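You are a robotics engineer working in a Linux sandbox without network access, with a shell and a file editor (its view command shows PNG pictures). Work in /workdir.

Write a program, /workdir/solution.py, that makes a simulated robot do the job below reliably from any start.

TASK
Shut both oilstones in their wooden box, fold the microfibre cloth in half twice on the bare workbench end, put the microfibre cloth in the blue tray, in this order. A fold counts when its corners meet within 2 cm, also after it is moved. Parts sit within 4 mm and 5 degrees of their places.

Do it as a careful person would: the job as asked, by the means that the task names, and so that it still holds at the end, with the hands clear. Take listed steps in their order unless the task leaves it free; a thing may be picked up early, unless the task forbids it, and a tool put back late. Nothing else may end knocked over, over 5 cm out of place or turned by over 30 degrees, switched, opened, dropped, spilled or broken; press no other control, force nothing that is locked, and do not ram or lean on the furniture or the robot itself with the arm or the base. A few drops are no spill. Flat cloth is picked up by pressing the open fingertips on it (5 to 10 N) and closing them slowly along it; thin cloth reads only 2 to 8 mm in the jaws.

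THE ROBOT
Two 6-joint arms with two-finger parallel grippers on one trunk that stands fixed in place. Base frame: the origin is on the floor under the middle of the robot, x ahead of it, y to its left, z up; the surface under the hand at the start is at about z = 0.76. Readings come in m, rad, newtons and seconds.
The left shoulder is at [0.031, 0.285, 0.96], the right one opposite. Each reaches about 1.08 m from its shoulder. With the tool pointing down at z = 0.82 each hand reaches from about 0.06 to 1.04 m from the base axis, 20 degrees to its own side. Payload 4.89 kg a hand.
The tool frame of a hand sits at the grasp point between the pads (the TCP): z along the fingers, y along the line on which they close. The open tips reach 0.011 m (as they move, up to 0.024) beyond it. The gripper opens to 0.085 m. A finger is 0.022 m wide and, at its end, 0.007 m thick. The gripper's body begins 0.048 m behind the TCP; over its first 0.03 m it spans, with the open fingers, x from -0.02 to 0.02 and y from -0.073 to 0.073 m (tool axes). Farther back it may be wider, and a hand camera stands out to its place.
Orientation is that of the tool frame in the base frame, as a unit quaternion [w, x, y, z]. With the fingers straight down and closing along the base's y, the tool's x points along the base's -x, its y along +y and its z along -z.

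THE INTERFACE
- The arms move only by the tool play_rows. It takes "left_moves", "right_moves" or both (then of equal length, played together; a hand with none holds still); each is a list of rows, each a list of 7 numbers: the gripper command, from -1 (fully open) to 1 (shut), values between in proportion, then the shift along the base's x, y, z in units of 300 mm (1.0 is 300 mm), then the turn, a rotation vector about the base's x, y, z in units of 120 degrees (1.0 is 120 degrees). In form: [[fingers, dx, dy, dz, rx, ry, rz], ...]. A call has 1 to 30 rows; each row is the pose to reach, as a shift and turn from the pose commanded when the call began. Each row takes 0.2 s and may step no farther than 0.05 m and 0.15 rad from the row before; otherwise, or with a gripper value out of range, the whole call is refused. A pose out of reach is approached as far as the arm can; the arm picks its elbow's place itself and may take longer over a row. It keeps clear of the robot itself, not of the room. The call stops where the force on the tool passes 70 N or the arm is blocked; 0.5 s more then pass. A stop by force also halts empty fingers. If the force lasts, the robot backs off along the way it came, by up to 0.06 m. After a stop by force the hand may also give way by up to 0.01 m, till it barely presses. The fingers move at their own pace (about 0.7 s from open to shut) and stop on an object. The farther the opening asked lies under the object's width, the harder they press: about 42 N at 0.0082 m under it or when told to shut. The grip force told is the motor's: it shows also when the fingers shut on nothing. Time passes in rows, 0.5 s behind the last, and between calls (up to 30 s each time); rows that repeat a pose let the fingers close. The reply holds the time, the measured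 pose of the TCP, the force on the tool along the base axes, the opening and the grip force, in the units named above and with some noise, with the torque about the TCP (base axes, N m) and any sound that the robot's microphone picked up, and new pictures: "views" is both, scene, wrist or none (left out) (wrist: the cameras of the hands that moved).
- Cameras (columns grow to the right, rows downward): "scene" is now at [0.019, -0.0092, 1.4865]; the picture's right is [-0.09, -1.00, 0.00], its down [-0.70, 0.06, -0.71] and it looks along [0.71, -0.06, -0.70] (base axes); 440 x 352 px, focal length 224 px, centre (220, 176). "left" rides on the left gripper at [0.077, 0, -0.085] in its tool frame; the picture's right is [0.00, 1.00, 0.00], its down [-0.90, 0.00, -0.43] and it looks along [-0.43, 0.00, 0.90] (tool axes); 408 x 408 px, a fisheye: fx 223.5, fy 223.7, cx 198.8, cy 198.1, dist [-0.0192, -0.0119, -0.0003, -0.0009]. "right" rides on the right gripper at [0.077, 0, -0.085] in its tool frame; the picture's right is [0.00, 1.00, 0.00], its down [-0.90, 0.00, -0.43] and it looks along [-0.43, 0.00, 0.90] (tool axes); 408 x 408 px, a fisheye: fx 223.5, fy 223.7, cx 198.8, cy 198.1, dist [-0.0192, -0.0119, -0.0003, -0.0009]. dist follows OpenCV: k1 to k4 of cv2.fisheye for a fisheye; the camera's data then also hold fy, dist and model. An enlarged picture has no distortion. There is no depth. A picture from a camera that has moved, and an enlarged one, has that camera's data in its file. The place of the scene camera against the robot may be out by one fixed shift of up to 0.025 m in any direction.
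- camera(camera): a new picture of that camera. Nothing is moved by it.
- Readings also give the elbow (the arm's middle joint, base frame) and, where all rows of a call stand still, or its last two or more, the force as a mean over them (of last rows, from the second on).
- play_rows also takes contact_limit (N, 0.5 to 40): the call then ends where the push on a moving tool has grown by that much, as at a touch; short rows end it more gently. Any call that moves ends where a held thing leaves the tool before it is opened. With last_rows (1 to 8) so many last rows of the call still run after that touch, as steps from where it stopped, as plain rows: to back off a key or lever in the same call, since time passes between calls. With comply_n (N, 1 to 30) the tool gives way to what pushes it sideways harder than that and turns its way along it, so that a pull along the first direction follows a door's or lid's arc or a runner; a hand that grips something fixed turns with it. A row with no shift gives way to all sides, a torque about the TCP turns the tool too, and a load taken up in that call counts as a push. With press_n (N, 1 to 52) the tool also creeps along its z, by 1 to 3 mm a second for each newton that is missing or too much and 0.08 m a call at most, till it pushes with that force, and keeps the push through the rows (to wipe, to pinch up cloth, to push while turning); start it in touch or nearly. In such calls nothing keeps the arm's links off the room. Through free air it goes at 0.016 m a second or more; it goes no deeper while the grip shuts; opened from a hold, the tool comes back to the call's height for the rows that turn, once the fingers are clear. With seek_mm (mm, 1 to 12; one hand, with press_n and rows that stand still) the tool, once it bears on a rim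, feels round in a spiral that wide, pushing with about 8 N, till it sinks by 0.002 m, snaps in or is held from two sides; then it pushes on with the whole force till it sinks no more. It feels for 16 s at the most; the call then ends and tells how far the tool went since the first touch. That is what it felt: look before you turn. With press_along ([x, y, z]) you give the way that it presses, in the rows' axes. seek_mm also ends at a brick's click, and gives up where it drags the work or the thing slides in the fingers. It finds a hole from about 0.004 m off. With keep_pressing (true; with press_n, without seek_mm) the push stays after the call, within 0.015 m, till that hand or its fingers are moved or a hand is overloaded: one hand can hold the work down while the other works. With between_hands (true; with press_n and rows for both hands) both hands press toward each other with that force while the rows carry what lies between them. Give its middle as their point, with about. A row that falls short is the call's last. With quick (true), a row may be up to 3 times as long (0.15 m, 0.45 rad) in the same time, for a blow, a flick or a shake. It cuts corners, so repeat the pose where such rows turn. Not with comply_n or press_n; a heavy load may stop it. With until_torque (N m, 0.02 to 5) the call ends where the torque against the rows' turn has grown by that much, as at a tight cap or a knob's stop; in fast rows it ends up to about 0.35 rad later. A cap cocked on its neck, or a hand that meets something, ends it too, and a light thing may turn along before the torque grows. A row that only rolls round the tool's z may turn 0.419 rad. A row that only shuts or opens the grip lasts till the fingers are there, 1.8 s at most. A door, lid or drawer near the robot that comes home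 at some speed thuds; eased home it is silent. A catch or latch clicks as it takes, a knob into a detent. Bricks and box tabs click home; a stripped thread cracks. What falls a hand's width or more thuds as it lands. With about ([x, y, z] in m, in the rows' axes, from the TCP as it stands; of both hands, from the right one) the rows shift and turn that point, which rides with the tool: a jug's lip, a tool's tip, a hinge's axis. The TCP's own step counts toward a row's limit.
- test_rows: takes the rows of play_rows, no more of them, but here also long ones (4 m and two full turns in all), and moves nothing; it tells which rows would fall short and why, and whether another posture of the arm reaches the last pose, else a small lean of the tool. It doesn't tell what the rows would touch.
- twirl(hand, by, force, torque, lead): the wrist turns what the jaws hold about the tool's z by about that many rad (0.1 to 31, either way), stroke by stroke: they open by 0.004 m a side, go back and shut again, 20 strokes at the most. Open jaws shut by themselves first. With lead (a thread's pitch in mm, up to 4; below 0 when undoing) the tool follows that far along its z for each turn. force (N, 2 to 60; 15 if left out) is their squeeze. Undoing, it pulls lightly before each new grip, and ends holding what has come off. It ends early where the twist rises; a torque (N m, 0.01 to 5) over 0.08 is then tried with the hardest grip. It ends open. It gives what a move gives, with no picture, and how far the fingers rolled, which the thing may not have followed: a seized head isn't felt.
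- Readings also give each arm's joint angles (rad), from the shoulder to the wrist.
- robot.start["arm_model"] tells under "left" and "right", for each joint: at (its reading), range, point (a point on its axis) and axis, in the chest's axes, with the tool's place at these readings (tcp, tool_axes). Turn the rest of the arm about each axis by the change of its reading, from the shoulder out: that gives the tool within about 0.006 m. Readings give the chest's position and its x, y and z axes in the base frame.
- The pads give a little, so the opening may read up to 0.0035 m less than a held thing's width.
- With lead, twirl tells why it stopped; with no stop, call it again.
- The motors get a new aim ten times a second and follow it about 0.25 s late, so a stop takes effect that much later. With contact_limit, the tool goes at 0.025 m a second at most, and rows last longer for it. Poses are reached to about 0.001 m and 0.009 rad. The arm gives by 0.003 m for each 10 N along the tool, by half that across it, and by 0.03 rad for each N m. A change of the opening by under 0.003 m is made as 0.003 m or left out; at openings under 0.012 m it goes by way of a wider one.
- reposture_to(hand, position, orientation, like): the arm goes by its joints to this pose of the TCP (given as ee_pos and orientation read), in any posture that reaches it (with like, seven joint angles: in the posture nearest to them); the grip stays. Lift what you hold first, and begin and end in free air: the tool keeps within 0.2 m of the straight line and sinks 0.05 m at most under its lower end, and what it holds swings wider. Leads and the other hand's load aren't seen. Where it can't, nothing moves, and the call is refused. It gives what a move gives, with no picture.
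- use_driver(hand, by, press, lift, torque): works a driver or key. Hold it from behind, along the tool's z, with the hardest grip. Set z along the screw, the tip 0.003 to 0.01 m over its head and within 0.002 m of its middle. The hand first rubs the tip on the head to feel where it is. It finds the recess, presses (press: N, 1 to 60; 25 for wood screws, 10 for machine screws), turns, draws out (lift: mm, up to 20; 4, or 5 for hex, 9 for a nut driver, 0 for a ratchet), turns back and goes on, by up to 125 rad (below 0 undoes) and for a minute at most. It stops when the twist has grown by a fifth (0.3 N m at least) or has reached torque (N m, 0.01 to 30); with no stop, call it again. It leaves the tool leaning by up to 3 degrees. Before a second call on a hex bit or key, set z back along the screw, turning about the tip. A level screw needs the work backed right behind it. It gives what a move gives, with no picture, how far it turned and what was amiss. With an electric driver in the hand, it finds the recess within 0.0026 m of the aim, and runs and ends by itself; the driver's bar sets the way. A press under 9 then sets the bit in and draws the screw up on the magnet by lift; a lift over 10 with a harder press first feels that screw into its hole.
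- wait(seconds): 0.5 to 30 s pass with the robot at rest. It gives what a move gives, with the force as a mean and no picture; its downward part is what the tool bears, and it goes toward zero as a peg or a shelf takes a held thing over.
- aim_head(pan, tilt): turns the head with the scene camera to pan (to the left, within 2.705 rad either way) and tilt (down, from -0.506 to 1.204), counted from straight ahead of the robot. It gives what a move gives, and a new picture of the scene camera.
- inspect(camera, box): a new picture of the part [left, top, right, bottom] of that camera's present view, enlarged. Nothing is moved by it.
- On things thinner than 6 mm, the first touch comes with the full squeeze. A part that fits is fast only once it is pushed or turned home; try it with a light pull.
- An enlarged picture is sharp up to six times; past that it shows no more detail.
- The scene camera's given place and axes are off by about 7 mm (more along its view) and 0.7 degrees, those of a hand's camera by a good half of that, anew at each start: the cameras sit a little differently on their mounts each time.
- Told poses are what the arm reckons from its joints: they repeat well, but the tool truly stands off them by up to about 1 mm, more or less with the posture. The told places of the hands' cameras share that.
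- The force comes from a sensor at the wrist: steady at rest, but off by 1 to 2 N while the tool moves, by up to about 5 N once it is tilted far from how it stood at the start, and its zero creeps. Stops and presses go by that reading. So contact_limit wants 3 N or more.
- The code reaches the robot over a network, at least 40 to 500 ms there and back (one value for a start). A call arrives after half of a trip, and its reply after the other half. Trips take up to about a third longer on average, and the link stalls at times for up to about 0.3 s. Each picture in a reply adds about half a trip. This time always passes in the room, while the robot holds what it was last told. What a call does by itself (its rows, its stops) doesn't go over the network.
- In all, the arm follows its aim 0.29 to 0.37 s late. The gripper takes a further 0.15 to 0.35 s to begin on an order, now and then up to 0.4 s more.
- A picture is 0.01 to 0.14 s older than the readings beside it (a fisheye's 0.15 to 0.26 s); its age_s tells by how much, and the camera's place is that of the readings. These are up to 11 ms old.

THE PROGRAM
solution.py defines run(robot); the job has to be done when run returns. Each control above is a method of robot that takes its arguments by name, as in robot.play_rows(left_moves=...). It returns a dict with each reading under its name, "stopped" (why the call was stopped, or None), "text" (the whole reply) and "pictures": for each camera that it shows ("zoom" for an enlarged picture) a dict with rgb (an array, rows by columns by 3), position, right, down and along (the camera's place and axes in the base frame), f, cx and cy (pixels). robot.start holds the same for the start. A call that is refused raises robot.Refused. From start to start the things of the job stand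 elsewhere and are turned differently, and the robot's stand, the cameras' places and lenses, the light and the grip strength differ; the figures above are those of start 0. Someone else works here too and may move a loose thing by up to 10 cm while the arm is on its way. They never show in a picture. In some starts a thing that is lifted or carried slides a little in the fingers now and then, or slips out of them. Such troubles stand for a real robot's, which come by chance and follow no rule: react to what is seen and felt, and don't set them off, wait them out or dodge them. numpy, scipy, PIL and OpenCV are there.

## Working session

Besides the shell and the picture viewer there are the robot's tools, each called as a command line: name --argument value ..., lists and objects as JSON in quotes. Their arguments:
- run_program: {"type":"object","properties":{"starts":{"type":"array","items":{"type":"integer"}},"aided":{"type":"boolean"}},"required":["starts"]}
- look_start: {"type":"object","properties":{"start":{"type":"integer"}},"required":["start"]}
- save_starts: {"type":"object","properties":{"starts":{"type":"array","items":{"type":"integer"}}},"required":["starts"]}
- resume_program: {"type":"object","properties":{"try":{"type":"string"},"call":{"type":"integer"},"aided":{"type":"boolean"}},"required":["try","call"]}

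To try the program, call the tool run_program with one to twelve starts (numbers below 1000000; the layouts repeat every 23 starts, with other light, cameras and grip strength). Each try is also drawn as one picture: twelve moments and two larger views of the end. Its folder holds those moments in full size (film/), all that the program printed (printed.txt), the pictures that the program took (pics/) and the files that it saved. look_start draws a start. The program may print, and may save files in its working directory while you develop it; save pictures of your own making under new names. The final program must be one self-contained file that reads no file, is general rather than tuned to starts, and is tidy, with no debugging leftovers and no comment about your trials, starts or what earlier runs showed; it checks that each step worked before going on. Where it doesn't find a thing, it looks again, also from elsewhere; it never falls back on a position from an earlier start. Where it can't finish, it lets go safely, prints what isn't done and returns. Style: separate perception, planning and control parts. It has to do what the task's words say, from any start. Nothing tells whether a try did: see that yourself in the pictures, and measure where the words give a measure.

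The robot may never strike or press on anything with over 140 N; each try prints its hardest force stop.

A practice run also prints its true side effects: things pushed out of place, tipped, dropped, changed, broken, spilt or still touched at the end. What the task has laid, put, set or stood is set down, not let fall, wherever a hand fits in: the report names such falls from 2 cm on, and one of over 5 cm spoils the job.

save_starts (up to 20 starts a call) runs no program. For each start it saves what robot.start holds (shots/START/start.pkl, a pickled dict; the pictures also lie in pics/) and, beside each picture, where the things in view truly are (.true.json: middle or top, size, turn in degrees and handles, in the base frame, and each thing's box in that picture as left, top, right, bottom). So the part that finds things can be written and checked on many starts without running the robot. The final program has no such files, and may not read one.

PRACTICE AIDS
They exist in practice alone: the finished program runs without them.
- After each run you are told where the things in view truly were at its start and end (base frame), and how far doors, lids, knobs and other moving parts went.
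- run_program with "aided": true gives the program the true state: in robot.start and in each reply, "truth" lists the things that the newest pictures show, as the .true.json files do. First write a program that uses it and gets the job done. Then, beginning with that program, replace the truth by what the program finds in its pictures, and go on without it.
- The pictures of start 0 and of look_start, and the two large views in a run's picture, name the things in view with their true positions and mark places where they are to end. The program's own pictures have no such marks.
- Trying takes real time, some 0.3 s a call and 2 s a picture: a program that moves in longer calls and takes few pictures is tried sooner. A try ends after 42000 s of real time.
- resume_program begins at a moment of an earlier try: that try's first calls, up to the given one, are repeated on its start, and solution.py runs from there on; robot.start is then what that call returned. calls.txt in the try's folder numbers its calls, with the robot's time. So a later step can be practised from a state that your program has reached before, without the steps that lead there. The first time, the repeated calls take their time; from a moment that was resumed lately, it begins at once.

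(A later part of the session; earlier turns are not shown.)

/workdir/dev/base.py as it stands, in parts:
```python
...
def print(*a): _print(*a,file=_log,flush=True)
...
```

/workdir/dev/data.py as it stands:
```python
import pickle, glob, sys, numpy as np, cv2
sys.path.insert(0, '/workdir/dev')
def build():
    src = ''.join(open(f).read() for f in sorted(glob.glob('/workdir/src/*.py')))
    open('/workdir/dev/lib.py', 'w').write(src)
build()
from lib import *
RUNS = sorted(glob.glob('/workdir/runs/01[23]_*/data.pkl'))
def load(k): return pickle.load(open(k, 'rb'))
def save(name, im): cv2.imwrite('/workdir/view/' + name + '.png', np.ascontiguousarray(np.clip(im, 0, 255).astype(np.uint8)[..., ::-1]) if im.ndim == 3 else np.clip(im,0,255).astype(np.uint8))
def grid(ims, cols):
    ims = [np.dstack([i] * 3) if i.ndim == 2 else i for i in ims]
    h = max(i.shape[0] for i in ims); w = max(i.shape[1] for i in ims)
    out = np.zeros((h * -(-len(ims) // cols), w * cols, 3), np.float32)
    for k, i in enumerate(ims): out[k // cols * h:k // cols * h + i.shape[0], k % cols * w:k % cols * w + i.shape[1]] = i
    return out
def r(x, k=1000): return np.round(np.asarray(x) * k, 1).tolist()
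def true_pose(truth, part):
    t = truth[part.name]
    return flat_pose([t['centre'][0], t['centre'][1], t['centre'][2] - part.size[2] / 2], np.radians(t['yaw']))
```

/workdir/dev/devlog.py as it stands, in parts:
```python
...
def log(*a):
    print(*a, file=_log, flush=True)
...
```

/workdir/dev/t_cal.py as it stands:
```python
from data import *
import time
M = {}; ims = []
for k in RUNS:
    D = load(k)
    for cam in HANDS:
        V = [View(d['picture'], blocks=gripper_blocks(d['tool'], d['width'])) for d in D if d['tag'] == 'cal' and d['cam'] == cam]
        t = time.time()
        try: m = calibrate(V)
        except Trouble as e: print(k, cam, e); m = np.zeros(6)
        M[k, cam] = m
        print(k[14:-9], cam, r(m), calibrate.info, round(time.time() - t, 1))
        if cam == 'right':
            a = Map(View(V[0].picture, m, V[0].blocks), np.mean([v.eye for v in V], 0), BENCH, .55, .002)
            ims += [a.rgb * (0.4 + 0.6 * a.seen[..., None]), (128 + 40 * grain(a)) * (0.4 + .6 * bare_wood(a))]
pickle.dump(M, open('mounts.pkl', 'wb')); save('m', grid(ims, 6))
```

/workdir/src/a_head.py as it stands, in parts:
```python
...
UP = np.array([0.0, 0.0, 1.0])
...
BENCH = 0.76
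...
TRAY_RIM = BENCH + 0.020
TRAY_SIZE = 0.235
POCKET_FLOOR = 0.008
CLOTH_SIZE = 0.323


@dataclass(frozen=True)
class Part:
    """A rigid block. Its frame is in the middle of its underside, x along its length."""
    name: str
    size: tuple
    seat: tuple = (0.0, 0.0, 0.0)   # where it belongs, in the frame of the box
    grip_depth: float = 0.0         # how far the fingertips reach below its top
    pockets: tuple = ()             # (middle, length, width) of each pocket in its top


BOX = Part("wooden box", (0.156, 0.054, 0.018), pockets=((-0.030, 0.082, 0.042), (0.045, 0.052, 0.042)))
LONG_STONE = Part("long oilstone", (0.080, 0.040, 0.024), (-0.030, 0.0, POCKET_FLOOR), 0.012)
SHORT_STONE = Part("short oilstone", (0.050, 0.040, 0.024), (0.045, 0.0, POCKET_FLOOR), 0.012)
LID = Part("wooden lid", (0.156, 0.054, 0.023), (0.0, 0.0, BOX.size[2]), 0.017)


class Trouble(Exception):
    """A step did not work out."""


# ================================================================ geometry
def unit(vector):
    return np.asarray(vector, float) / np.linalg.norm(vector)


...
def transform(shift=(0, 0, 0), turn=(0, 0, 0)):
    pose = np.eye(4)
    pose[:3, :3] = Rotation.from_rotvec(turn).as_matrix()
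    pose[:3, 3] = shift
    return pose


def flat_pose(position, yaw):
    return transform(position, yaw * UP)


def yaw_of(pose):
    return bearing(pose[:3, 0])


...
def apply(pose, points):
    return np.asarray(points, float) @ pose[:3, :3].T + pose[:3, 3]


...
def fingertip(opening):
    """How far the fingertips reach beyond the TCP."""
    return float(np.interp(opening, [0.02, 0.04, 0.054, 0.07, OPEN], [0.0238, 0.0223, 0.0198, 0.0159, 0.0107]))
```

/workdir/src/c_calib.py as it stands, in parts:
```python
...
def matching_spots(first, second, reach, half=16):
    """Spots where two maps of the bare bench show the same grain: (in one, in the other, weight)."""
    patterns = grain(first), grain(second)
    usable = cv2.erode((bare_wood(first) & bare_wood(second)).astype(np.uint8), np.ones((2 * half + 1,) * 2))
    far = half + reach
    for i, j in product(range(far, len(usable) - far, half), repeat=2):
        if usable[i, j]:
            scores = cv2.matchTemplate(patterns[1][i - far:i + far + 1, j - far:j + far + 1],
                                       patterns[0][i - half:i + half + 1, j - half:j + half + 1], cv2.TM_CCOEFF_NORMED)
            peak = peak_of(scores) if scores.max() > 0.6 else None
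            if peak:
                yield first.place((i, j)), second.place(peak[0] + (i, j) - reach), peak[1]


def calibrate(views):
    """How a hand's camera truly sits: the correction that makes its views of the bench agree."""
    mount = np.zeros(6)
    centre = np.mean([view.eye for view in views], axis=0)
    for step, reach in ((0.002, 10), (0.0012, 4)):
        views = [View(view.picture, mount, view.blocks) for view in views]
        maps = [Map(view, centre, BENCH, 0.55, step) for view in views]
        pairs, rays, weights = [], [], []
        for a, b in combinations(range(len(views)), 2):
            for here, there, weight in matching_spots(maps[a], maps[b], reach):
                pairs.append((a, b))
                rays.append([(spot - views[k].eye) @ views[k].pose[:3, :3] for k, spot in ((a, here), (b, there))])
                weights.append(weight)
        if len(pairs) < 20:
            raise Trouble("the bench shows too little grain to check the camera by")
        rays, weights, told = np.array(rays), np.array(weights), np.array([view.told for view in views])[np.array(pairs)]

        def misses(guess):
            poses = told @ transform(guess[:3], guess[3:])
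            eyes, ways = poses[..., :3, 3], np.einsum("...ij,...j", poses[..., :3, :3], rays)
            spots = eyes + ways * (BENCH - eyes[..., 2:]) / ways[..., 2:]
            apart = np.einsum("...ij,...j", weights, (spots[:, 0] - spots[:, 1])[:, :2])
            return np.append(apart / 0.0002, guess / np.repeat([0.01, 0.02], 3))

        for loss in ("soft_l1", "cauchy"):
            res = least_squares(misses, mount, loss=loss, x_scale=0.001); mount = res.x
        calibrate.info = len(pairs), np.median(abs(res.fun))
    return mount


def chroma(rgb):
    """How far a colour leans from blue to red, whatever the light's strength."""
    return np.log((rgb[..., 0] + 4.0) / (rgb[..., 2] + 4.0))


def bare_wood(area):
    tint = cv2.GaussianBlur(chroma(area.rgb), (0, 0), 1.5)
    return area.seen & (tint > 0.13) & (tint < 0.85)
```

View /workdir/view/m.png

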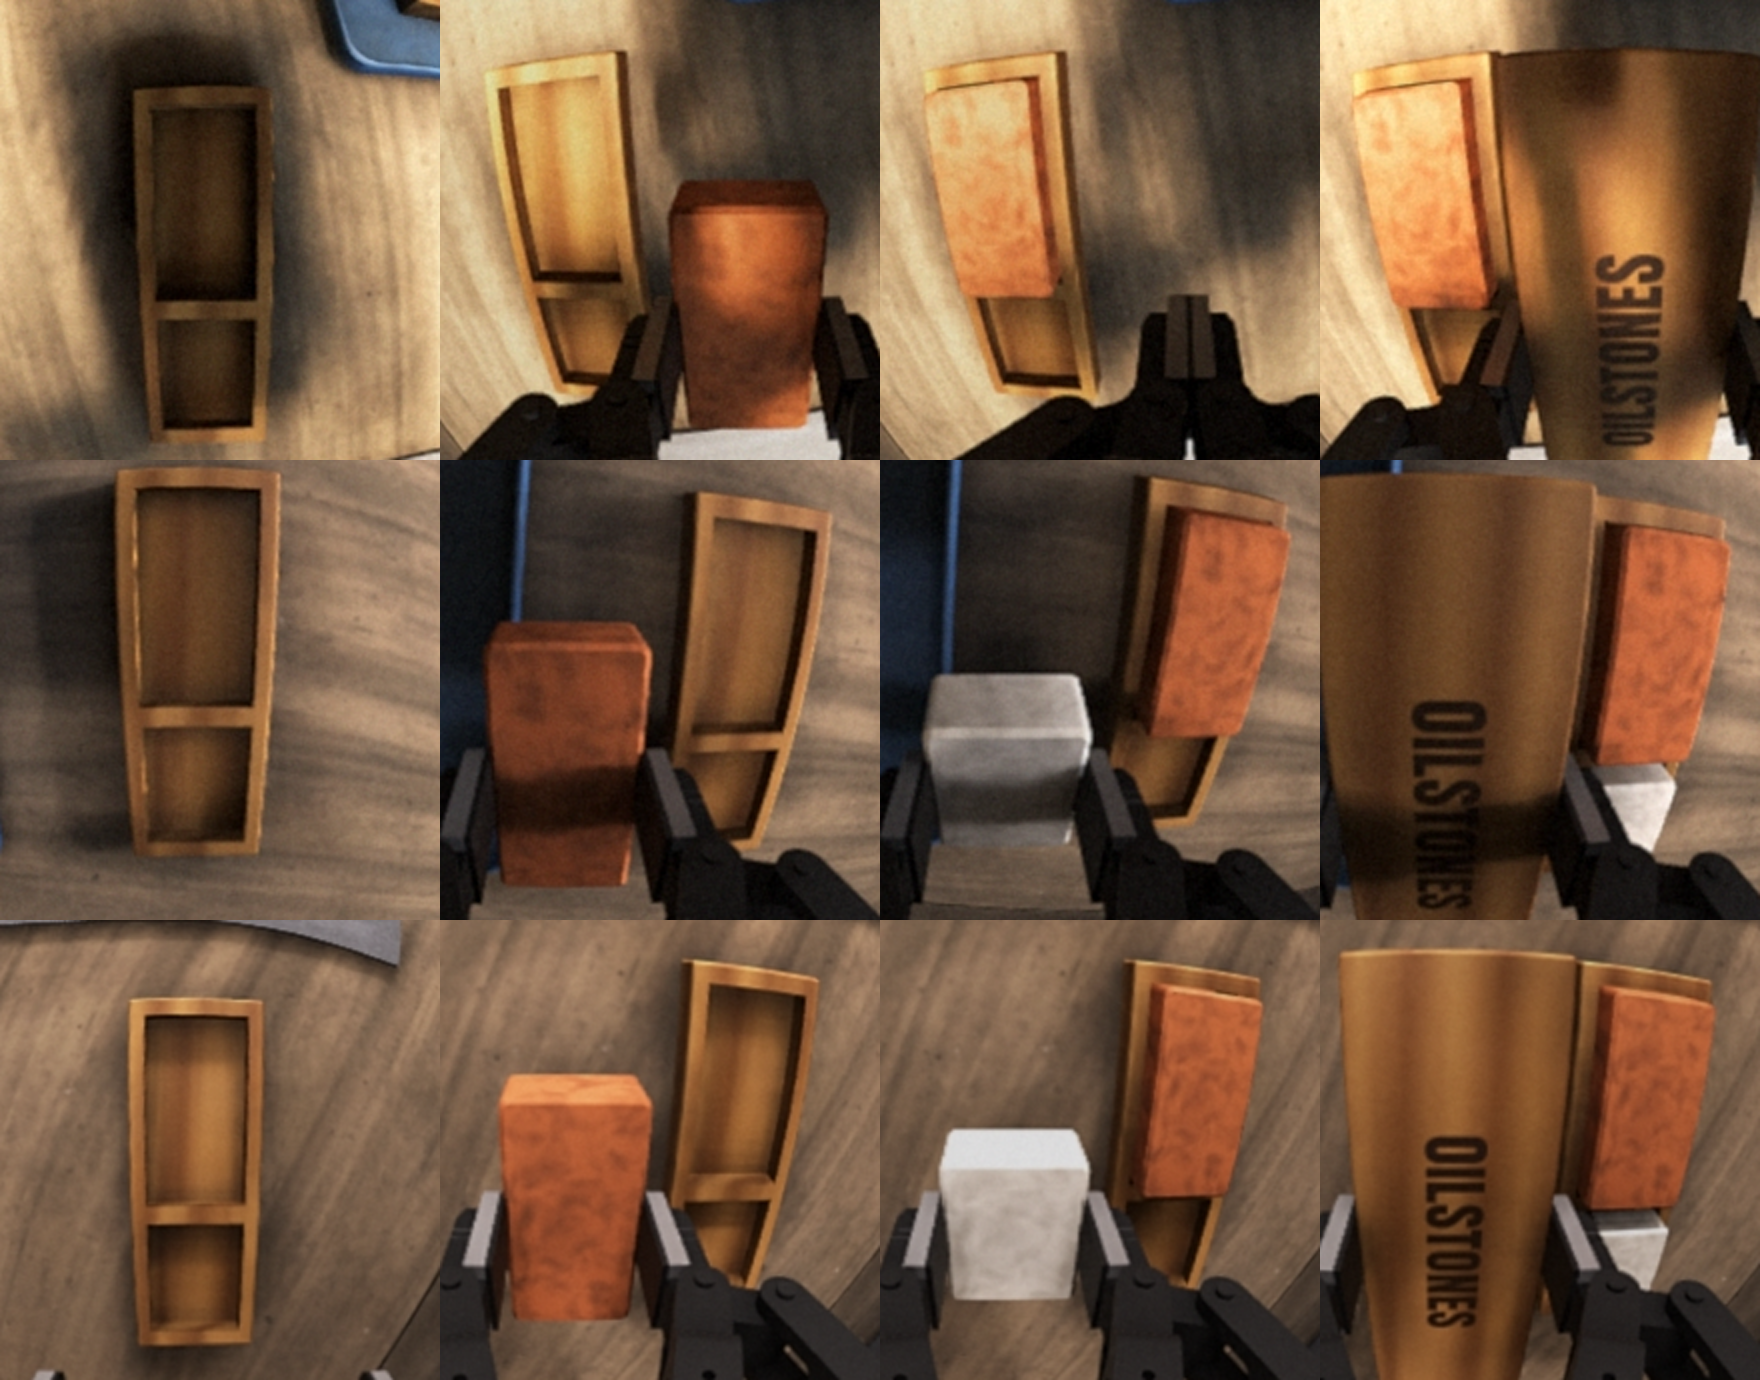

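```bash
cd /workdir; python3 - <<'EOF'
s=open('src/a_head.py').read()
a=s.index('@dataclass(frozen=True)'); b=s.index('class Trouble')
s=s[:a]+'''@dataclass(frozen=True)
class Part:
    """A rigid block. Its frame is in the middle of its underside, x along its length."""
    name: str
    size: tuple
    bevel: float
    seat: tuple = (0.0, 0.0, 0.0)   # where it belongs, in the frame of the box
    grip_depth: float = 0.0         # how far the fingertips reach below its top
    pockets: tuple = ()             # (middle, length, width, height of the floor) of each pocket in its top


TRAY = Part("blue tray", (0.235, 0.235, 0.020), 0.001, pockets=((0.0, 0.229, 0.229, 0.004),))
BOX = Part("wooden box", (0.156, 0.054, 0.018), 0.0007,
           pockets=((-0.030, 0.082, 0.042, 0.008), (0.045, 0.052, 0.042, 0.008)))
LONG_STONE = Part("long oilstone", (0.080, 0.040, 0.024), 0.0015, (-0.030, 0.0, 0.008), 0.012)
SHORT_STONE = Part("short oilstone", (0.050, 0.040, 0.024), 0.0015, (0.045, 0.0, 0.008), 0.012)
LID = Part("wooden lid", (0.156, 0.054, 0.023), 0.0007, (0.0, 0.0, 0.018), 0.017)


'''+s[b:]
s=s.replace('POCKET_FLOOR = 0.008\n','').replace('TRAY_SIZE = 0.235\n','')
open('src/a_head.py','w').write(s)
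EOF
cat > src/b_view.py <<'EOF'
# ================================================================ perception

@dataclass
class Calibration:
    """What has been learned about a camera: how it truly sits, and the colour in which it shows the bench."""
    mount: tuple = (0.0,) * 6
    wood: tuple = (0.0,) * 3


class View:
    """One picture, with the camera that took it and the blocks that stand in its way."""

    def __init__(self, picture, calibration=Calibration(), blocks=()):
        self.picture = picture
        self.calibration = calibration
        self.blocks = list(blocks)
        self.rgb = np.asarray(picture["rgb"], np.float32)
        self.told = np.eye(4)
        self.told[:3] = np.transpose([picture[key] for key in ("right", "down", "along", "position")])
        self.pose = self.told @ transform(calibration.mount[:3], calibration.mount[3:])
        self.eye = self.pose[:3, 3]

    def behind(self, *blocks):
        return View(self.picture, self.calibration, self.blocks + list(blocks))

    def pixels(self, points):
        """Where points show in the picture; far outside it if they don't."""
        picture = self.picture
        x, y, z = np.moveaxis((points - self.eye) @ self.pose[:3, :3], -1, 0)
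        radius = np.hypot(x, y) + 1e-12
        angle = np.arctan2(radius, z)
        if picture.get("model") == "fisheye":
            spread = np.where(angle < 0.98, angle * np.polyval([*picture["dist"][::-1], 1.0], angle ** 2), 100.0)
        else:
            spread = np.tan(np.minimum(angle, 1.5))
        return np.stack([picture["cx"] - 0.5 + picture["f"] * x * spread / radius,
                         picture["cy"] - 0.5 + picture.get("fy", picture["f"]) * y * spread / radius], -1)

    def sees(self, points):
        height, width = self.rgb.shape[:2]
        u, v = np.moveaxis(self.pixels(points), -1, 0)
        seen = (u > 1) & (v > 1) & (u < width - 2) & (v < height - 2)
        for pose, low, high in self.blocks:
            into = np.linalg.inv(pose)
            eye = apply(into, self.eye)
            rays = apply(into, points) - eye + 1e-12
            a, b = (low - eye) / rays, (high - eye) / rays
            enter, leave = np.minimum(a, b).max(-1), np.maximum(a, b).min(-1)
            seen &= ~((enter < leave) & (enter > 0) & (enter < 1))
        return seen

    def sample(self, pixels):
        pixels = pixels.astype(np.float32)
        return cv2.remap(self.rgb, pixels[..., 0], pixels[..., 1], cv2.INTER_LINEAR, borderMode=cv2.BORDER_REPLICATE)


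class Map:
    """A level square of the world as a view shows it; rows run along x, columns along y."""

    def __init__(self, view, centre, height, size, step):
        self.step = step
        self.origin = np.array([centre[0] - size / 2, centre[1] - size / 2, height])
        cells = np.arange(round(size / step) + 1)
        self.points = self.place(np.stack(np.meshgrid(cells, cells, indexing="ij"), -1))
        self.rgb = view.sample(view.pixels(self.points))
        self.seen = view.sees(self.points)
        # Logarithms against the bench's colour, so that neither the light nor a colour cast counts.
        self.colour = np.log(cv2.GaussianBlur(self.rgb, (0, 0), 0.8) + 4.0) - view.calibration.wood
        red, green, blue = np.moveaxis(self.colour, -1, 0)
        self.warmth = np.where(self.rgb[..., 0] > 240, np.maximum(red - blue, 1.7 * (green - blue)), red - blue)

    def place(self, cells):
        cells = np.asarray(cells, float)
        return self.origin + self.step * np.concatenate([cells, np.zeros_like(cells[..., :1])], -1)


def gripper_blocks(tool, opening):
    """Rough blocks around the body and the fingers of a gripper."""
    inner = opening / 2
    blocks = [((-0.045, -0.078, -0.10), (0.040, 0.078, -0.046))]
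    for low, high in (((-0.013, inner - 0.002, -0.03), (0.013, inner + 0.016, fingertip(opening) + 0.002)),
                      ((-0.022, inner, -0.05), (0.022, 0.078, fingertip(opening) - 0.030))):
        blocks += [(low, high), ((low[0], -high[1], low[2]), (high[0], -low[1], high[2]))]
    return [(tool, np.array(low), np.array(high)) for low, high in blocks]


def part_block(part, pose, margin=0.002):
    half = np.array([part.size[0] / 2, part.size[1] / 2, 0.0])
    return pose, -half - margin, half + part.size[2] * UP + margin


EOF
python3 - <<'EOF'
s=open('/workdir/src/c_calib.py').read()
s=s[:s.index('def chroma')]
s=s.replace('''    usable = cv2.erode((bare_wood(first) & bare_wood(second)).astype(np.uint8), np.ones((2 * half + 1,) * 2))
''','''    bare = [area.seen & (abs(area.warmth) < 0.27) for area in (first, second)]
    usable = cv2.erode((bare[0] & bare[1]).astype(np.uint8), np.ones((2 * half + 1,) * 2))
''')
s=s.replace('''def calibrate(views):
    """How a hand's camera truly sits: the correction that makes its views of the bench agree."""
    mount = np.zeros(6)
    centre = np.mean([view.eye for view in views], axis=0)
    for step, reach in ((0.002, 10), (0.0012, 4)):
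        views = [View(view.picture, mount, view.blocks) for view in views]
''','''def bench_colour(views, centre):
    """The colour of the bench: the warmest one that covers much of it."""
    maps = [Map(View(view.picture, blocks=view.blocks), centre, BENCH, 0.6, 0.005) for view in views]
    colours = np.concatenate([area.colour[area.seen & (area.rgb.max(-1) < 235)] for area in maps])
    warmth = colours[:, 0] - colours[:, 2]
    return np.median(colours[abs(warmth - np.percentile(warmth, 75)) < 0.08], axis=0)


def calibrate(views):
    """Learn about a hand's camera from views of the bench: it sits so that they agree."""
    mount = np.zeros(6)
    centre = np.mean([view.eye for view in views], axis=0)
    wood = bench_colour(views, centre)
    for step, reach in ((0.002, 10), (0.0012, 4)):
        views = [View(view.picture, Calibration(mount, wood), view.blocks) for view in views]
''').replace('    return mount\n','    return Calibration(mount, wood)\n')
open('/workdir/src/c_calib.py','w').write(s)
EOF
cat > src/d1_parts.py <<'EOF'
def block_edges(middle, size, margin, spacing):
    """Points along the twelve edges of a block: (points, direction, the normals of the two faces that meet)."""
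    for along, first, second in ((0, 1, 2), (1, 0, 2), (2, 0, 1)):
        reach = size[along] / 2 - margin
        steps = np.linspace(-reach, reach, max(int(2 * reach / spacing), 0) + 1)[:, None] * np.eye(3)[along]
        for a, b in product((-1, 1), repeat=2):
            normals = a * np.eye(3)[first], b * np.eye(3)[second]
            yield middle + steps + sum(normals) * np.array(size) / 2, np.eye(3)[along], normals


def outline(part, eye):
    """Points on the edges of a part that face an eye, and the edges' directions, in the part's frame."""
    edges = []
    spacing = max(part.size[0] / 50, 0.002)
    for points, along, normals in block_edges(part.size[2] / 2 * UP, part.size, 5 * part.bevel ** 0.5 * 0.02 + spacing / 3, spacing):
        facing = [(eye - points[0]) @ normal for normal in normals]
        if max(facing) > 0:
            bulge = sum(normals) if min(facing) > 0 else abs(facing[1]) * normals[0] + abs(facing[0]) * normals[1]
            edges.append((points + part.bevel * (unit(bulge) - sum(normals)), along))
    for middle, length, width, floor in part.pockets:
        centre = np.array([middle, 0.0, (floor + part.size[2]) / 2])
        for points, along, normals in block_edges(centre, (length, width, part.size[2] - floor), spacing, spacing):
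            at_rim = points + (eye - points) * (part.size[2] - points[:, 2:]) / (eye[2] - points[:, 2:])
            open_to_eye = (abs(at_rim - centre)[:, :2] < (length / 2 - 0.002, width / 2 - 0.002)).all(-1)
            edges.append((points if normals[1][2] > 0 else points[open_to_eye], along))
    return np.concatenate([points for points, _ in edges]), np.concatenate([0 * points + along for points, along in edges])


def edge_marks(view, points, directions, reach, count=6):
    """Across each edge point of a model: (the normal in the picture, offsets of edges there, their strengths)."""
    pixels = view.pixels(points)
    tangents = view.pixels(points + 0.001 * directions) - pixels
    tangents /= np.linalg.norm(tangents, axis=1, keepdims=True) + 1e-9
    normals = tangents[:, ::-1] * (1, -1)
    offsets = np.arange(-reach - 2, reach + 2.1, 0.5)
    lines = pixels[:, None] + offsets[:, None] * normals[:, None]
    profile = np.mean([view.sample(lines + k * tangents[:, None]) for k in (-2.4, -1.2, 0, 1.2, 2.4)], axis=0)
    slope = ndimage.gaussian_filter1d(profile, 1.4, axis=1, order=1) / (ndimage.gaussian_filter1d(profile, 4.0, axis=1) + 12.0)
    strength = 2 * np.hypot(slope.mean(-1), 1.5 * (slope[..., 0] - slope[..., 2]))
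    before, here, after = strength[:, :-2], strength[:, 1:-1], strength[:, 2:]
    peaks = np.where((here > before) & (here >= after), here, 0.0)
    places = offsets[1:-1] + 0.25 * np.clip((after - before) / (2 * here - before - after + 1e-9), -1, 1)
    best = np.argsort(-peaks, axis=1)[:, :count]
    peaks = np.take_along_axis(peaks, best, 1)
    return normals, np.take_along_axis(places, best, 1), peaks ** 2 / (peaks ** 2 + 0.08 ** 2)


def fit_edges(views, part, pose, spread, load=(), tries=1200):
    """Move a part, with those seated in it, till its edges lie on edges of the pictures: (pose, share that do).

    The spread tells how far off the pose may be, as shifts and turns about the part's middle."""
    spread, drift = np.array(spread, float), np.zeros(6)
    middle = transform(part.size[2] / 2 * UP)

    def moved(change):
        return pose @ middle @ transform(*np.split((drift + change) * spread, 2)) @ np.linalg.inv(middle)

    for searching, widths in ((True, (2.0, 1.5, 1.0)), (False, (1.5, 1.0, 0.7, 0.7, 0.7))):
        now, rates, offsets, strengths = moved(0), [], [], []
        for view, solid in product(views, (part, *load)):
            seat = np.zeros(3) if solid is part else np.array(solid.seat)
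            points, directions = outline(solid, apply(np.linalg.inv(now), view.eye) - seat)
            others = [part_block(other, now @ transform(other.seat)) for other in load if other is not solid]
            keep = view.behind(*others).sees(apply(now, points + seat))
            if solid is not part:
                keep &= points[:, 2] + seat[2] > part.size[2] + 0.002
            if keep.any():
                points, directions = points[keep] + seat, directions[keep] @ now[:3, :3].T
                flow = np.stack([view.pixels(apply(moved(0.01 * axis), points)) - view.pixels(apply(now, points))
                                 for axis in np.eye(6)], -1).clip(-1, 1) / 0.01
                reach = np.clip(2.5 * np.linalg.norm(flow, axis=(1, 2)).mean(), 4, 30) if searching else 4
                normals, places, weights = edge_marks(view, apply(now, points), directions, reach)
                rates.append(np.einsum("ni,nij->nj", normals, flow))
                offsets.append(places)
                strengths.append(weights)
        if sum(map(len, rates)) < 15:
            return pose, 0.0
        rates, offsets, strengths = map(np.concatenate, (rates, offsets, strengths))

        def support(changes, width):
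            return strengths * np.exp(-0.5 * ((offsets - (changes @ rates.T)[..., None]) / width) ** 2)

        def polished(change):
            for width in widths:
                weights = support(change, width)
                pull = rates.T * weights.sum(1) / 2
                change = np.linalg.solve(pull @ rates + np.eye(6), rates.T @ (weights * offsets).sum(1) / 2 - drift)
            return change

        guesses = np.zeros((1, 6))
        if searching:
            guesses = np.random.default_rng(0).normal(size=(tries, 6)) * np.linspace(0, 1.3, tries)[:, None] ** 0.5
            guesses = guesses[np.argsort(-support(guesses, 2.0).max(-1).sum(-1))[:10]]
        guesses = np.array([polished(guess) for guess in guesses])
        shares = support(guesses, 1.0).max(-1).mean(-1)
        drift = drift + guesses[shares.argmax()]
    return moved(0), shares.max()


def lying(shift, turn):
    """The spread of a part that lies flat."""
    return shift, shift, 0.0, 0.0, 0.0, turn


IN_HAND = (0.003, 0.0005, 0.004, 0.003, 0.06, 0.003)

EOF
cd dev; python3 - <<'EOF'
s=open('t_cal.py').read()
s=s.replace("m = np.zeros(6)","m = Calibration()").replace("r(m), calibrate.info","r(m.mount), np.round(m.wood[0]-m.wood[2],2), calibrate.info").replace("bare_wood(a)","(abs(a.warmth)<.27)")
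open('t_cal.py','w').write(s)
EOF
python3 t_cal.py
cat > t_fit.py <<'EOF'
from data import *
import time
M = pickle.load(open('mounts.pkl','rb')); ims = []
rng = np.random.default_rng(1)
def draw(v, part, pose, half=110, sc=2):
    im = cv2.resize(v.picture['rgb'], None, fx=sc, fy=sc, interpolation=cv2.INTER_CUBIC)
    p, _ = outline(part, apply(np.linalg.inv(pose), v.eye)); p = apply(pose, p); p = p[v.sees(p)]
    for u in v.pixels(p): cv2.circle(im, tuple(np.round((u + .5) * sc - .5).astype(int)), 1, (0, 255, 0), -1)
    c = np.clip((v.pixels(pose[:3, 3]) * sc).astype(int), half * sc, (408 - half) * sc)
    return im[c[1] - half * sc:c[1] + half * sc, c[0] - half * sc:c[0] + half * sc]
def err(p, t): e = np.linalg.inv(t) @ p; return [*r(e[:3, 3]), *r(Rotation.from_matrix(e[:3, :3]).as_rotvec(), 57.3)]
if __name__ == '__main__':
  for k in RUNS:
    D = {d['tag']: d for d in load(k)}; print(k[14:-9])
    def view(tag): d = D[tag]; return View(d['picture'], M[k, 'right'], gripper_blocks(d['tool'], d['width']))
    for tag, part, ld in [('box', BOX, ()), ('side long oilstone', BOX, ()), ('after long oilstone', BOX, (LONG_STONE,)), ('side short oilstone', BOX, (LONG_STONE,)), ('pre long oilstone', LONG_STONE, ()), ('pre short oilstone', SHORT_STONE, ()), ('pre wooden lid', LID, ())]:
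        if tag not in D: continue
        v = view(tag); t = true_pose(D[tag]['truth'], part)
        if tag.startswith('side'):
            hp = LONG_STONE if 'long' in tag else SHORT_STONE
            v = v.behind(part_block(hp, true_pose(D[tag]['truth'], hp)))
        g = t @ flat_pose([*rng.normal(0, .003, 2), 0], rng.normal(0, .04)); t0 = time.time()
        p, q = fit_edges([v], part, g, lying(.004, .06), ld)
        e = err(p, t)
        print('  ', tag[:12].ljust(12), e[:2], e[5], round(q, 2), r(p[:2, 3]), r(yaw_of(p), 57.3), round(time.time() - t0, 2))
        if k in RUNS[2:4]: ims.append(draw(v, part, p, sc=2, half=100))
  save('m', grid(ims, 4))
EOF
python3 t_fit.py
```

```text
012_start11 left [0.4, 5.8, -1.6, 8.5, 1.8, -1.4] 0.38 (539, np.float64(0.3194150274229925)) 1.2
012_start11 right [3.7, 4.1, -3.4, -11.5, -5.2, -9.4] 0.23 (530, np.float64(0.33653769509515175)) 1.1
012_start4 left [-0.5, -3.6, -2.2, -8.5, -4.6, 0.1] 0.32 (530, np.float64(0.2915455838517169)) 1.2
012_start4 right [4.8, -1.8, -3.0, -0.5, -5.7, -0.9] 0.31 (603, np.float64(0.2954971310772756)) 1.2
013_start0 left [-1.2, 2.9, 3.9, -0.4, 2.9, -0.9] 0.38 (589, np.float64(0.2514649929400915)) 1.1
/workdir/runs/013_start0/data.pkl right the bench shows too little grain to check the camera by
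013_start0 right [0.0, 0.0, 0.0, 0.0, 0.0, 0.0] 0.0 (589, np.float64(0.2514649929400915)) 0.3
013_start14 left [-2.0, 1.5, 4.8, -2.8, -10.9, 7.8] 0.44 (467, np.float64(0.23255903696221847)) 1.1
013_start14 right [-2.8, 0.7, 6.2, 1.7, 5.0, -1.8] 0.41 (947, np.float64(0.377440313647177)) 1.2
013_start16 left [-3.6, -0.8, 2.0, -2.5, 3.5, 2.1] 0.13 (948, np.float64(0.49414864929322977)) 1.2
013_start16 right [-1.6, 2.5, 0.9, 6.1, 2.0, 1.0] 0.32 (824, np.float64(0.26297126294354634)) 1.2
013_start18 left [-4.0, 2.6, 2.2, -5.3, 6.1, -1.5] 0.48 (498, np.float64(0.34656927934608095)) 1.1
013_start18 right [-4.2, 4.0, -7.1, -4.3, -3.2, -0.9] 0.46 (502, np.float64(0.22185801250466736)) 1.1
013_start28 left [-3.8, 4.8, 4.6, 6.1, -1.4, 6.1] 0.23 (554, np.float64(0.31945768578562267)) 1.2
013_start28 right [-1.3, 0.5, -1.5, 4.8, -5.1, 0.3] 0.25 (638, np.float64(0.27390818590639365)) 1.2
013_start36 left [-8.1, -1.3, 1.4, -10.2, -1.5, -5.7] 0.14 (680, np.float64(0.417092250115446)) 1.3
013_start36 right [1.7, -0.2, 2.4, 8.2, 1.2, -1.1] 0.18 (613, np.float64(0.24544173351711562)) 1.3
013_start44 left [5.4, -1.9, -10.1, 0.6, 2.3, 1.5] 0.19 (564, np.float64(0.30698315230232986)) 1.3
013_start44 right [1.1, -0.2, -2.0, 4.3, 0.9, 0.2] 0.37 (621, np.float64(0.2309436378791866)) 1.2
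013_start49 left [2.4, 0.9, 2.1, -0.9, 8.1, -5.7] 0.3 (700, np.float64(0.25461866157801205)) 1.2
013_start49 right [1.1, 2.1, -3.5, 1.5, -3.4, 6.3] 0.33 (366, np.float64(0.25718686714589667)) 1.1
012_start11
   box          [0.2, -0.4] -0.5 0.74 [912.6, -71.3] -75.5 0.04
   side long oi [-0.3, 0.1] -0.4 0.69 [913.1, -70.7] -75.4 0.04
   after long o [0.3, -0.4] -0.4 0.74 [912.7, -71.4] -75.4 0.05
   side short o [-0.5, 0.6] -0.4 0.66 [913.5, -70.3] -75.4 0.04
   pre long oil [-1.4, -0.1] 0.0 0.8 [663.9, -266.6] -87.0 0.02
   pre short oi [-0.6, -0.7] -0.1 0.75 [667.2, -370.5] -87.1 0.02
   pre wooden l [0.3, -0.4] 0.1 0.83 [764.6, -311.2] -90.9 0.02
012_start4
   box          [-0.0, 0.5] 0.2 0.73 [941.0, -166.5] -2.8 0.04
   side long oi [-0.1, 0.2] 0.2 0.73 [941.0, -166.8] -2.8 0.04
   after long o [0.3, 0.6] 0.2 0.72 [940.3, -166.4] -2.8 0.07
   side short o [0.2, 0.9] 0.2 0.66 [940.3, -166.1] -2.8 0.04
   pre long oil [0.8, -0.5] 0.2 0.79 [820.2, -321.6] -172.8 0.02
   pre short oi [-0.3, -1.4] 0.3 0.82 [718.2, -332.6] -172.7 0.02
   pre wooden l [-0.1, -0.8] 0.1 0.82 [785.1, -425.2] -176.9 0.02
013_start0
   box          [3.9, 3.1] 1.0 0.67 [882.7, -115.7] 81.0 0.04
   side long oi [4.3, 4.2] 0.6 0.64 [881.6, -115.0] 80.6 0.04
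   after long o [3.5, 3.2] 0.6 0.69 [882.4, -116.0] 80.6 0.04
   side short o [3.9, 4.0] 0.8 0.64 [881.7, -115.4] 80.8 0.04
   pre long oil [-2.0, -2.8] 1.2 0.7 [640.1, -263.1] -87.8 0.02
   pre short oi [-2.7, -3.5] 0.6 0.7 [640.4, -365.4] -88.4 0.02
   pre wooden l [-3.6, -3.6] 0.8 0.88 [739.6, -308.3] -92.2 0.02
013_start14
   box          [-0.1, 0.0] -0.0 0.72 [923.9, -155.0] 7.0 0.04
   side long oi [-0.1, 0.1] 0.2 0.72 [923.9, -155.0] 7.2 0.03
   after long o [0.1, 1.5] -0.5 0.65 [923.0, -151.5] 6.5 0.04
   side short o [-0.3, 0.9] 0.3 0.7 [922.6, -152.2] 7.3 0.04
   pre long oil [0.6, 0.5] 0.2 0.8 [962.5, -407.4] 95.2 0.02
   pre short oi [0.8, 0.2] 0.7 0.8 [954.7, -304.2] 95.7 0.02
   pre wooden l [-0.3, -0.7] -0.2 0.85 [860.7, -368.3] 90.8 0.02
013_start16
   box          [1.8, 0.7] -0.1 0.76 [936.3, -194.4] -68.1 0.04
   side long oi [2.7, 0.8] 0.1 0.76 [936.8, -195.2] -67.9 0.03
   after long o [0.7, 0.6] 0.2 0.65 [935.8, -193.4] -67.8 0.05
   side short o [1.7, 0.3] 0.2 0.71 [935.9, -194.5] -67.9 0.03
   pre long oil [-2.0, -1.1] 0.4 0.73 [945.2, -472.0] 93.4 0.02
   pre short oi [-0.5, 0.3] 0.7 0.79 [939.7, -368.5] 93.7 0.02
   pre wooden l [-1.2, -0.4] 0.5 0.9 [843.3, -429.2] 89.5 0.02
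013_start18
   box          [1.6, -0.3] -0.5 0.76 [917.4, -91.6] -66.5 0.04
   side long oi [1.9, -0.1] -0.1 0.74 [917.6, -91.8] -66.1 0.03
   after long o [0.3, -0.2] -0.0 0.73 [916.9, -90.4] -66.0 0.05
   side short o [0.4, 0.3] 0.5 0.71 [917.4, -90.2] -65.5 0.03
   pre long oil [-0.5, -0.2] 0.5 0.67 [593.5, -373.3] 6.5 0.02
   pre short oi [-0.0, 0.0] 0.6 0.8 [696.0, -363.0] 6.6 0.02
   pre wooden l [-0.7, -0.8] 0.3 0.81 [630.3, -269.8] 2.3 0.02
013_start28
   box          [0.1, -0.2] -0.2 0.71 [873.0, -29.3] -7.2 0.04
   side long oi [0.5, -0.4] 0.3 0.67 [873.5, -29.5] -6.7 0.04
   after long o [0.5, -0.0] -0.3 0.62 [872.5, -29.1] -7.3 0.05
   side short o [0.4, -0.3] -0.1 0.67 [872.4, -29.3] -7.1 0.04
   pre long oil [2.0, -0.1] 0.1 0.65 [599.9, -266.0] -90.9 0.03
   pre short oi [-0.1, -0.3] -0.3 0.75 [596.7, -366.9] -91.3 0.02
   pre wooden l [0.6, -0.1] 0.1 0.89 [697.9, -314.6] -94.9 0.03
013_start36
   box          [0.3, 0.5] -0.5 0.74 [905.7, -225.5] 64.5 0.04
   side long oi [0.5, 0.7] -0.6 0.71 [905.6, -225.3] 64.4 0.04
   after long o [-0.4, 0.1] 0.3 0.73 [904.7, -227.3] 65.3 0.05
   side short o [0.0, -0.8] -0.1 0.71 [905.7, -227.3] 64.9 0.04
   pre long oil [-0.3, 0.5] 0.2 0.84 [590.4, -267.7] -83.8 0.02
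   pre short oi [0.2, 0.2] 0.4 0.77 [600.2, -370.2] -83.6 0.02
   pre wooden l [0.2, -0.8] 0.4 0.95 [693.2, -305.2] -87.6 0.02
013_start44
   box          [0.3, -0.1] -0.6 0.72 [884.2, -80.2] -21.6 0.04
   side long oi [0.2, 0.4] -0.5 0.76 [884.3, -79.7] -21.5 0.04
   after long o [-0.1, -0.1] 0.2 0.67 [882.9, -79.0] -21.8 0.04
   side short o [-0.6, -0.1] 0.3 0.75 [882.4, -78.9] -21.7 0.04
   pre long oil [-1.1, -0.1] 0.2 0.86 [689.7, -257.9] -82.8 0.02
   pre short oi [0.7, 0.2] -0.7 0.76 [701.3, -361.6] -83.7 0.02
   pre wooden l [-0.1, -0.4] 0.1 0.95 [793.6, -295.0] -86.9 0.02
013_start49
   box          [0.4, 0.4] -0.1 0.73 [828.4, -281.5] -92.1 0.04
   side long oi [-0.8, -0.2] 0.5 0.74 [827.8, -280.2] -91.5 0.04
   after long o [-0.9, 0.4] 0.1 0.67 [828.4, -280.1] -91.9 0.05
   side short o [-1.2, -0.4] 0.8 0.74 [827.6, -279.8] -91.2 0.04
   pre long oil [-0.4, -0.8] 0.2 0.8 [664.5, -275.3] 171.2 0.02
   pre short oi [0.5, -1.1] 0.4 0.83 [562.7, -257.8] 171.4 0.02
   pre wooden l [-0.4, -0.7] 0.3 0.95 [601.6, -365.4] 167.3 0.02
```

View /workdir/view/m.png

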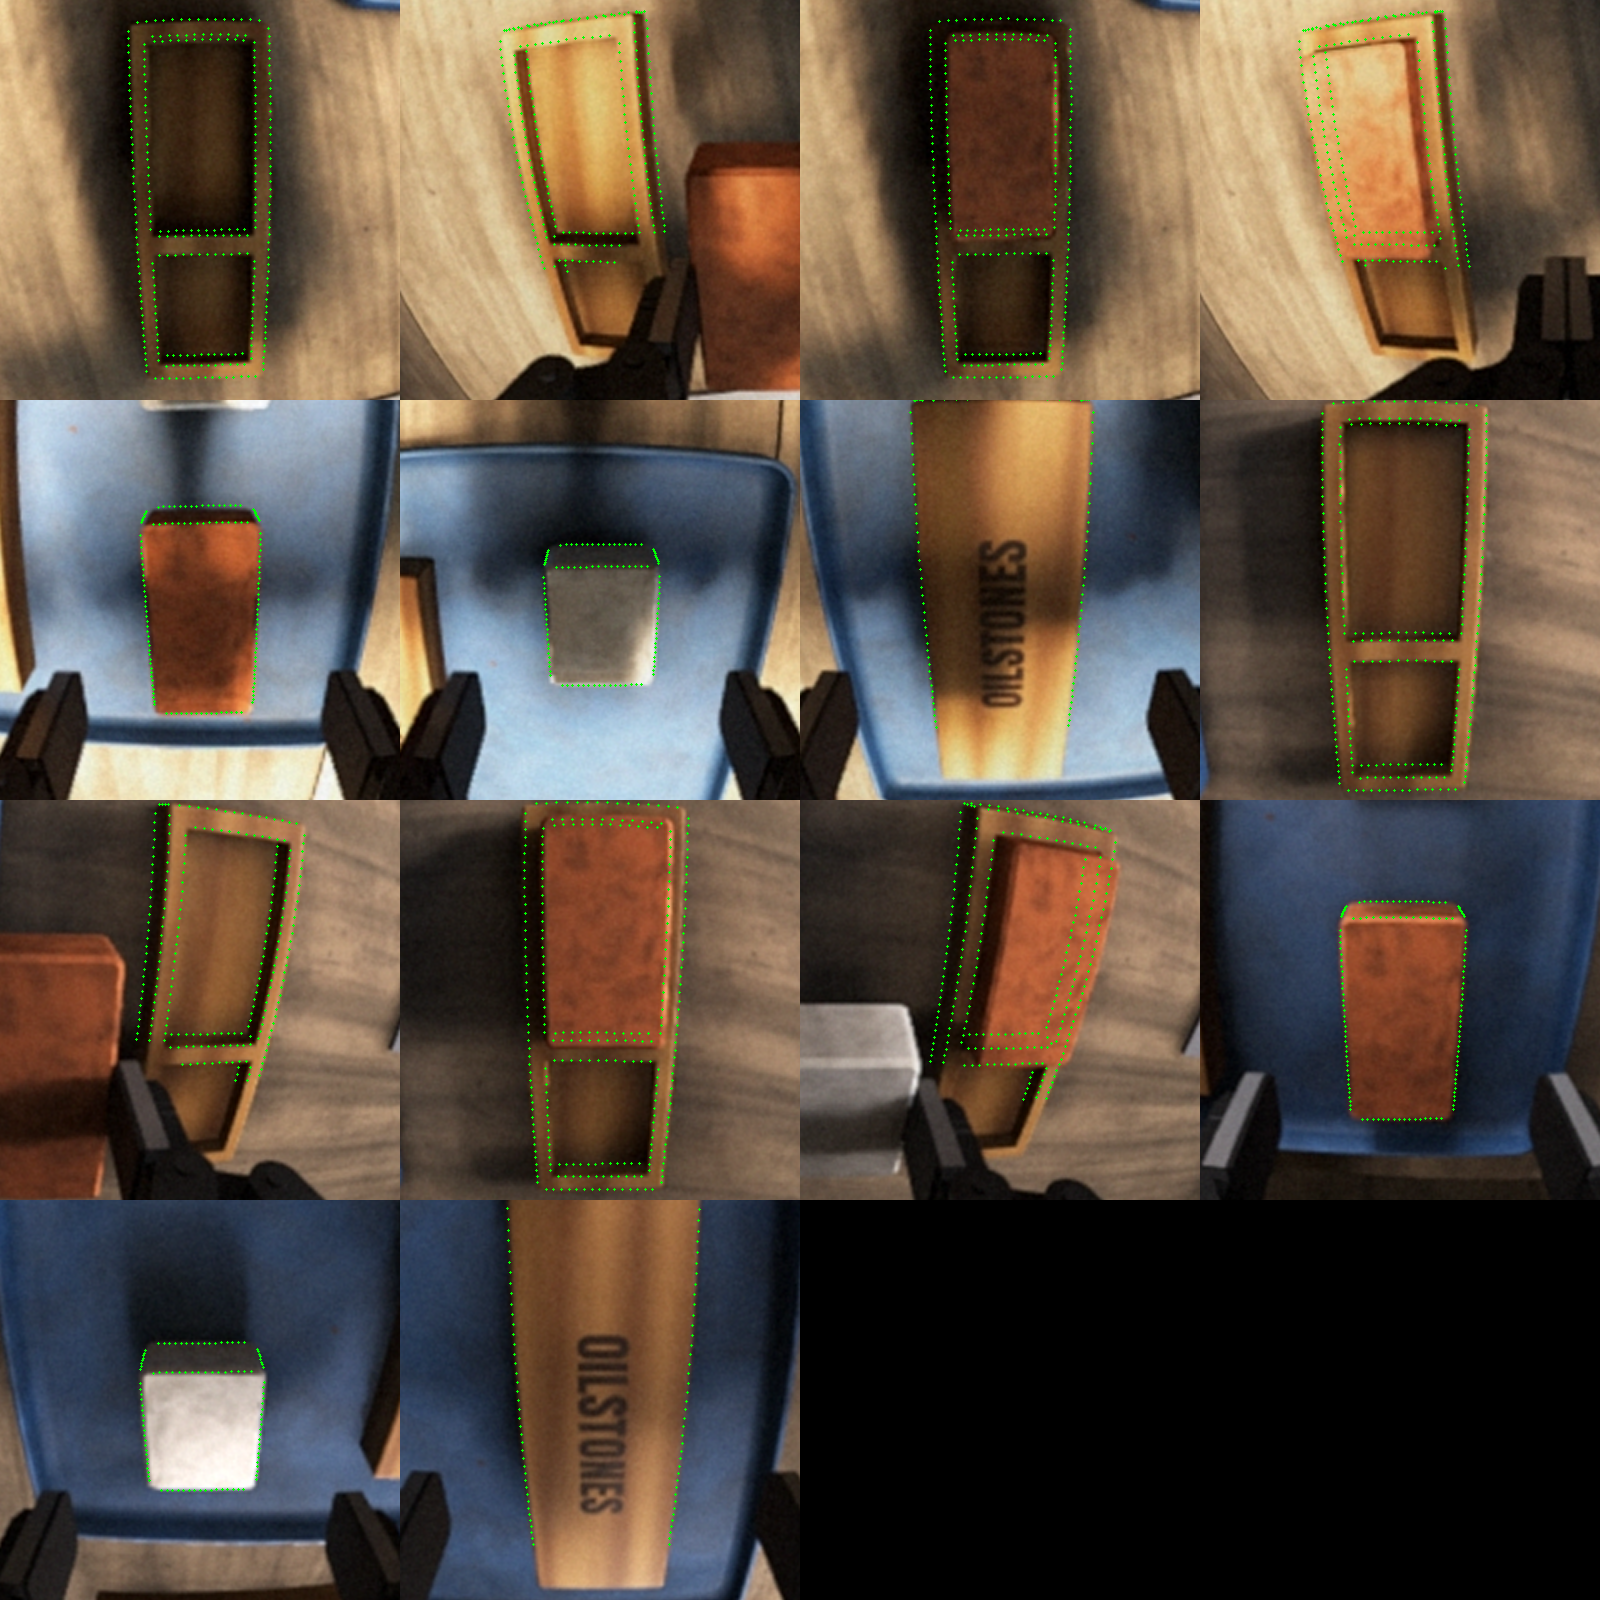

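```bash
cd /workdir/dev; cat > v4.py <<'EOF'
from data import *
D = load(RUNS[2]); d = D[0]
v = View(d['picture']); a = Map(v, (0.72,-0.09), BENCH, .16, .001)
px = a.rgb.reshape(-1,3)
for b in range(60,256,15):
    m = (px[:,2]>=b)&(px[:,2]<b+15)
    if m.sum()>5: print(b, m.sum(), px[m].mean(0).round())
ims=[]
for s in range(23):
    st = pickle.load(open(f'/workdir/shots/{s}/start.pkl','rb'))
    ims.append(cv2.resize(st['pictures']['right']['rgb'],None,fx=.6,fy=.6,interpolation=cv2.INTER_AREA))
save('m',grid(ims,6))
EOF
python3 v4.py
```

```text
120 17 [204. 173. 130.]
135 322 [219. 189. 145.]
150 2528 [228. 204. 159.]
165 6142 [231. 214. 173.]
180 8839 [234. 224. 187.]
195 6598 [235. 232. 202.]
210 1475 [237. 237. 213.]
```

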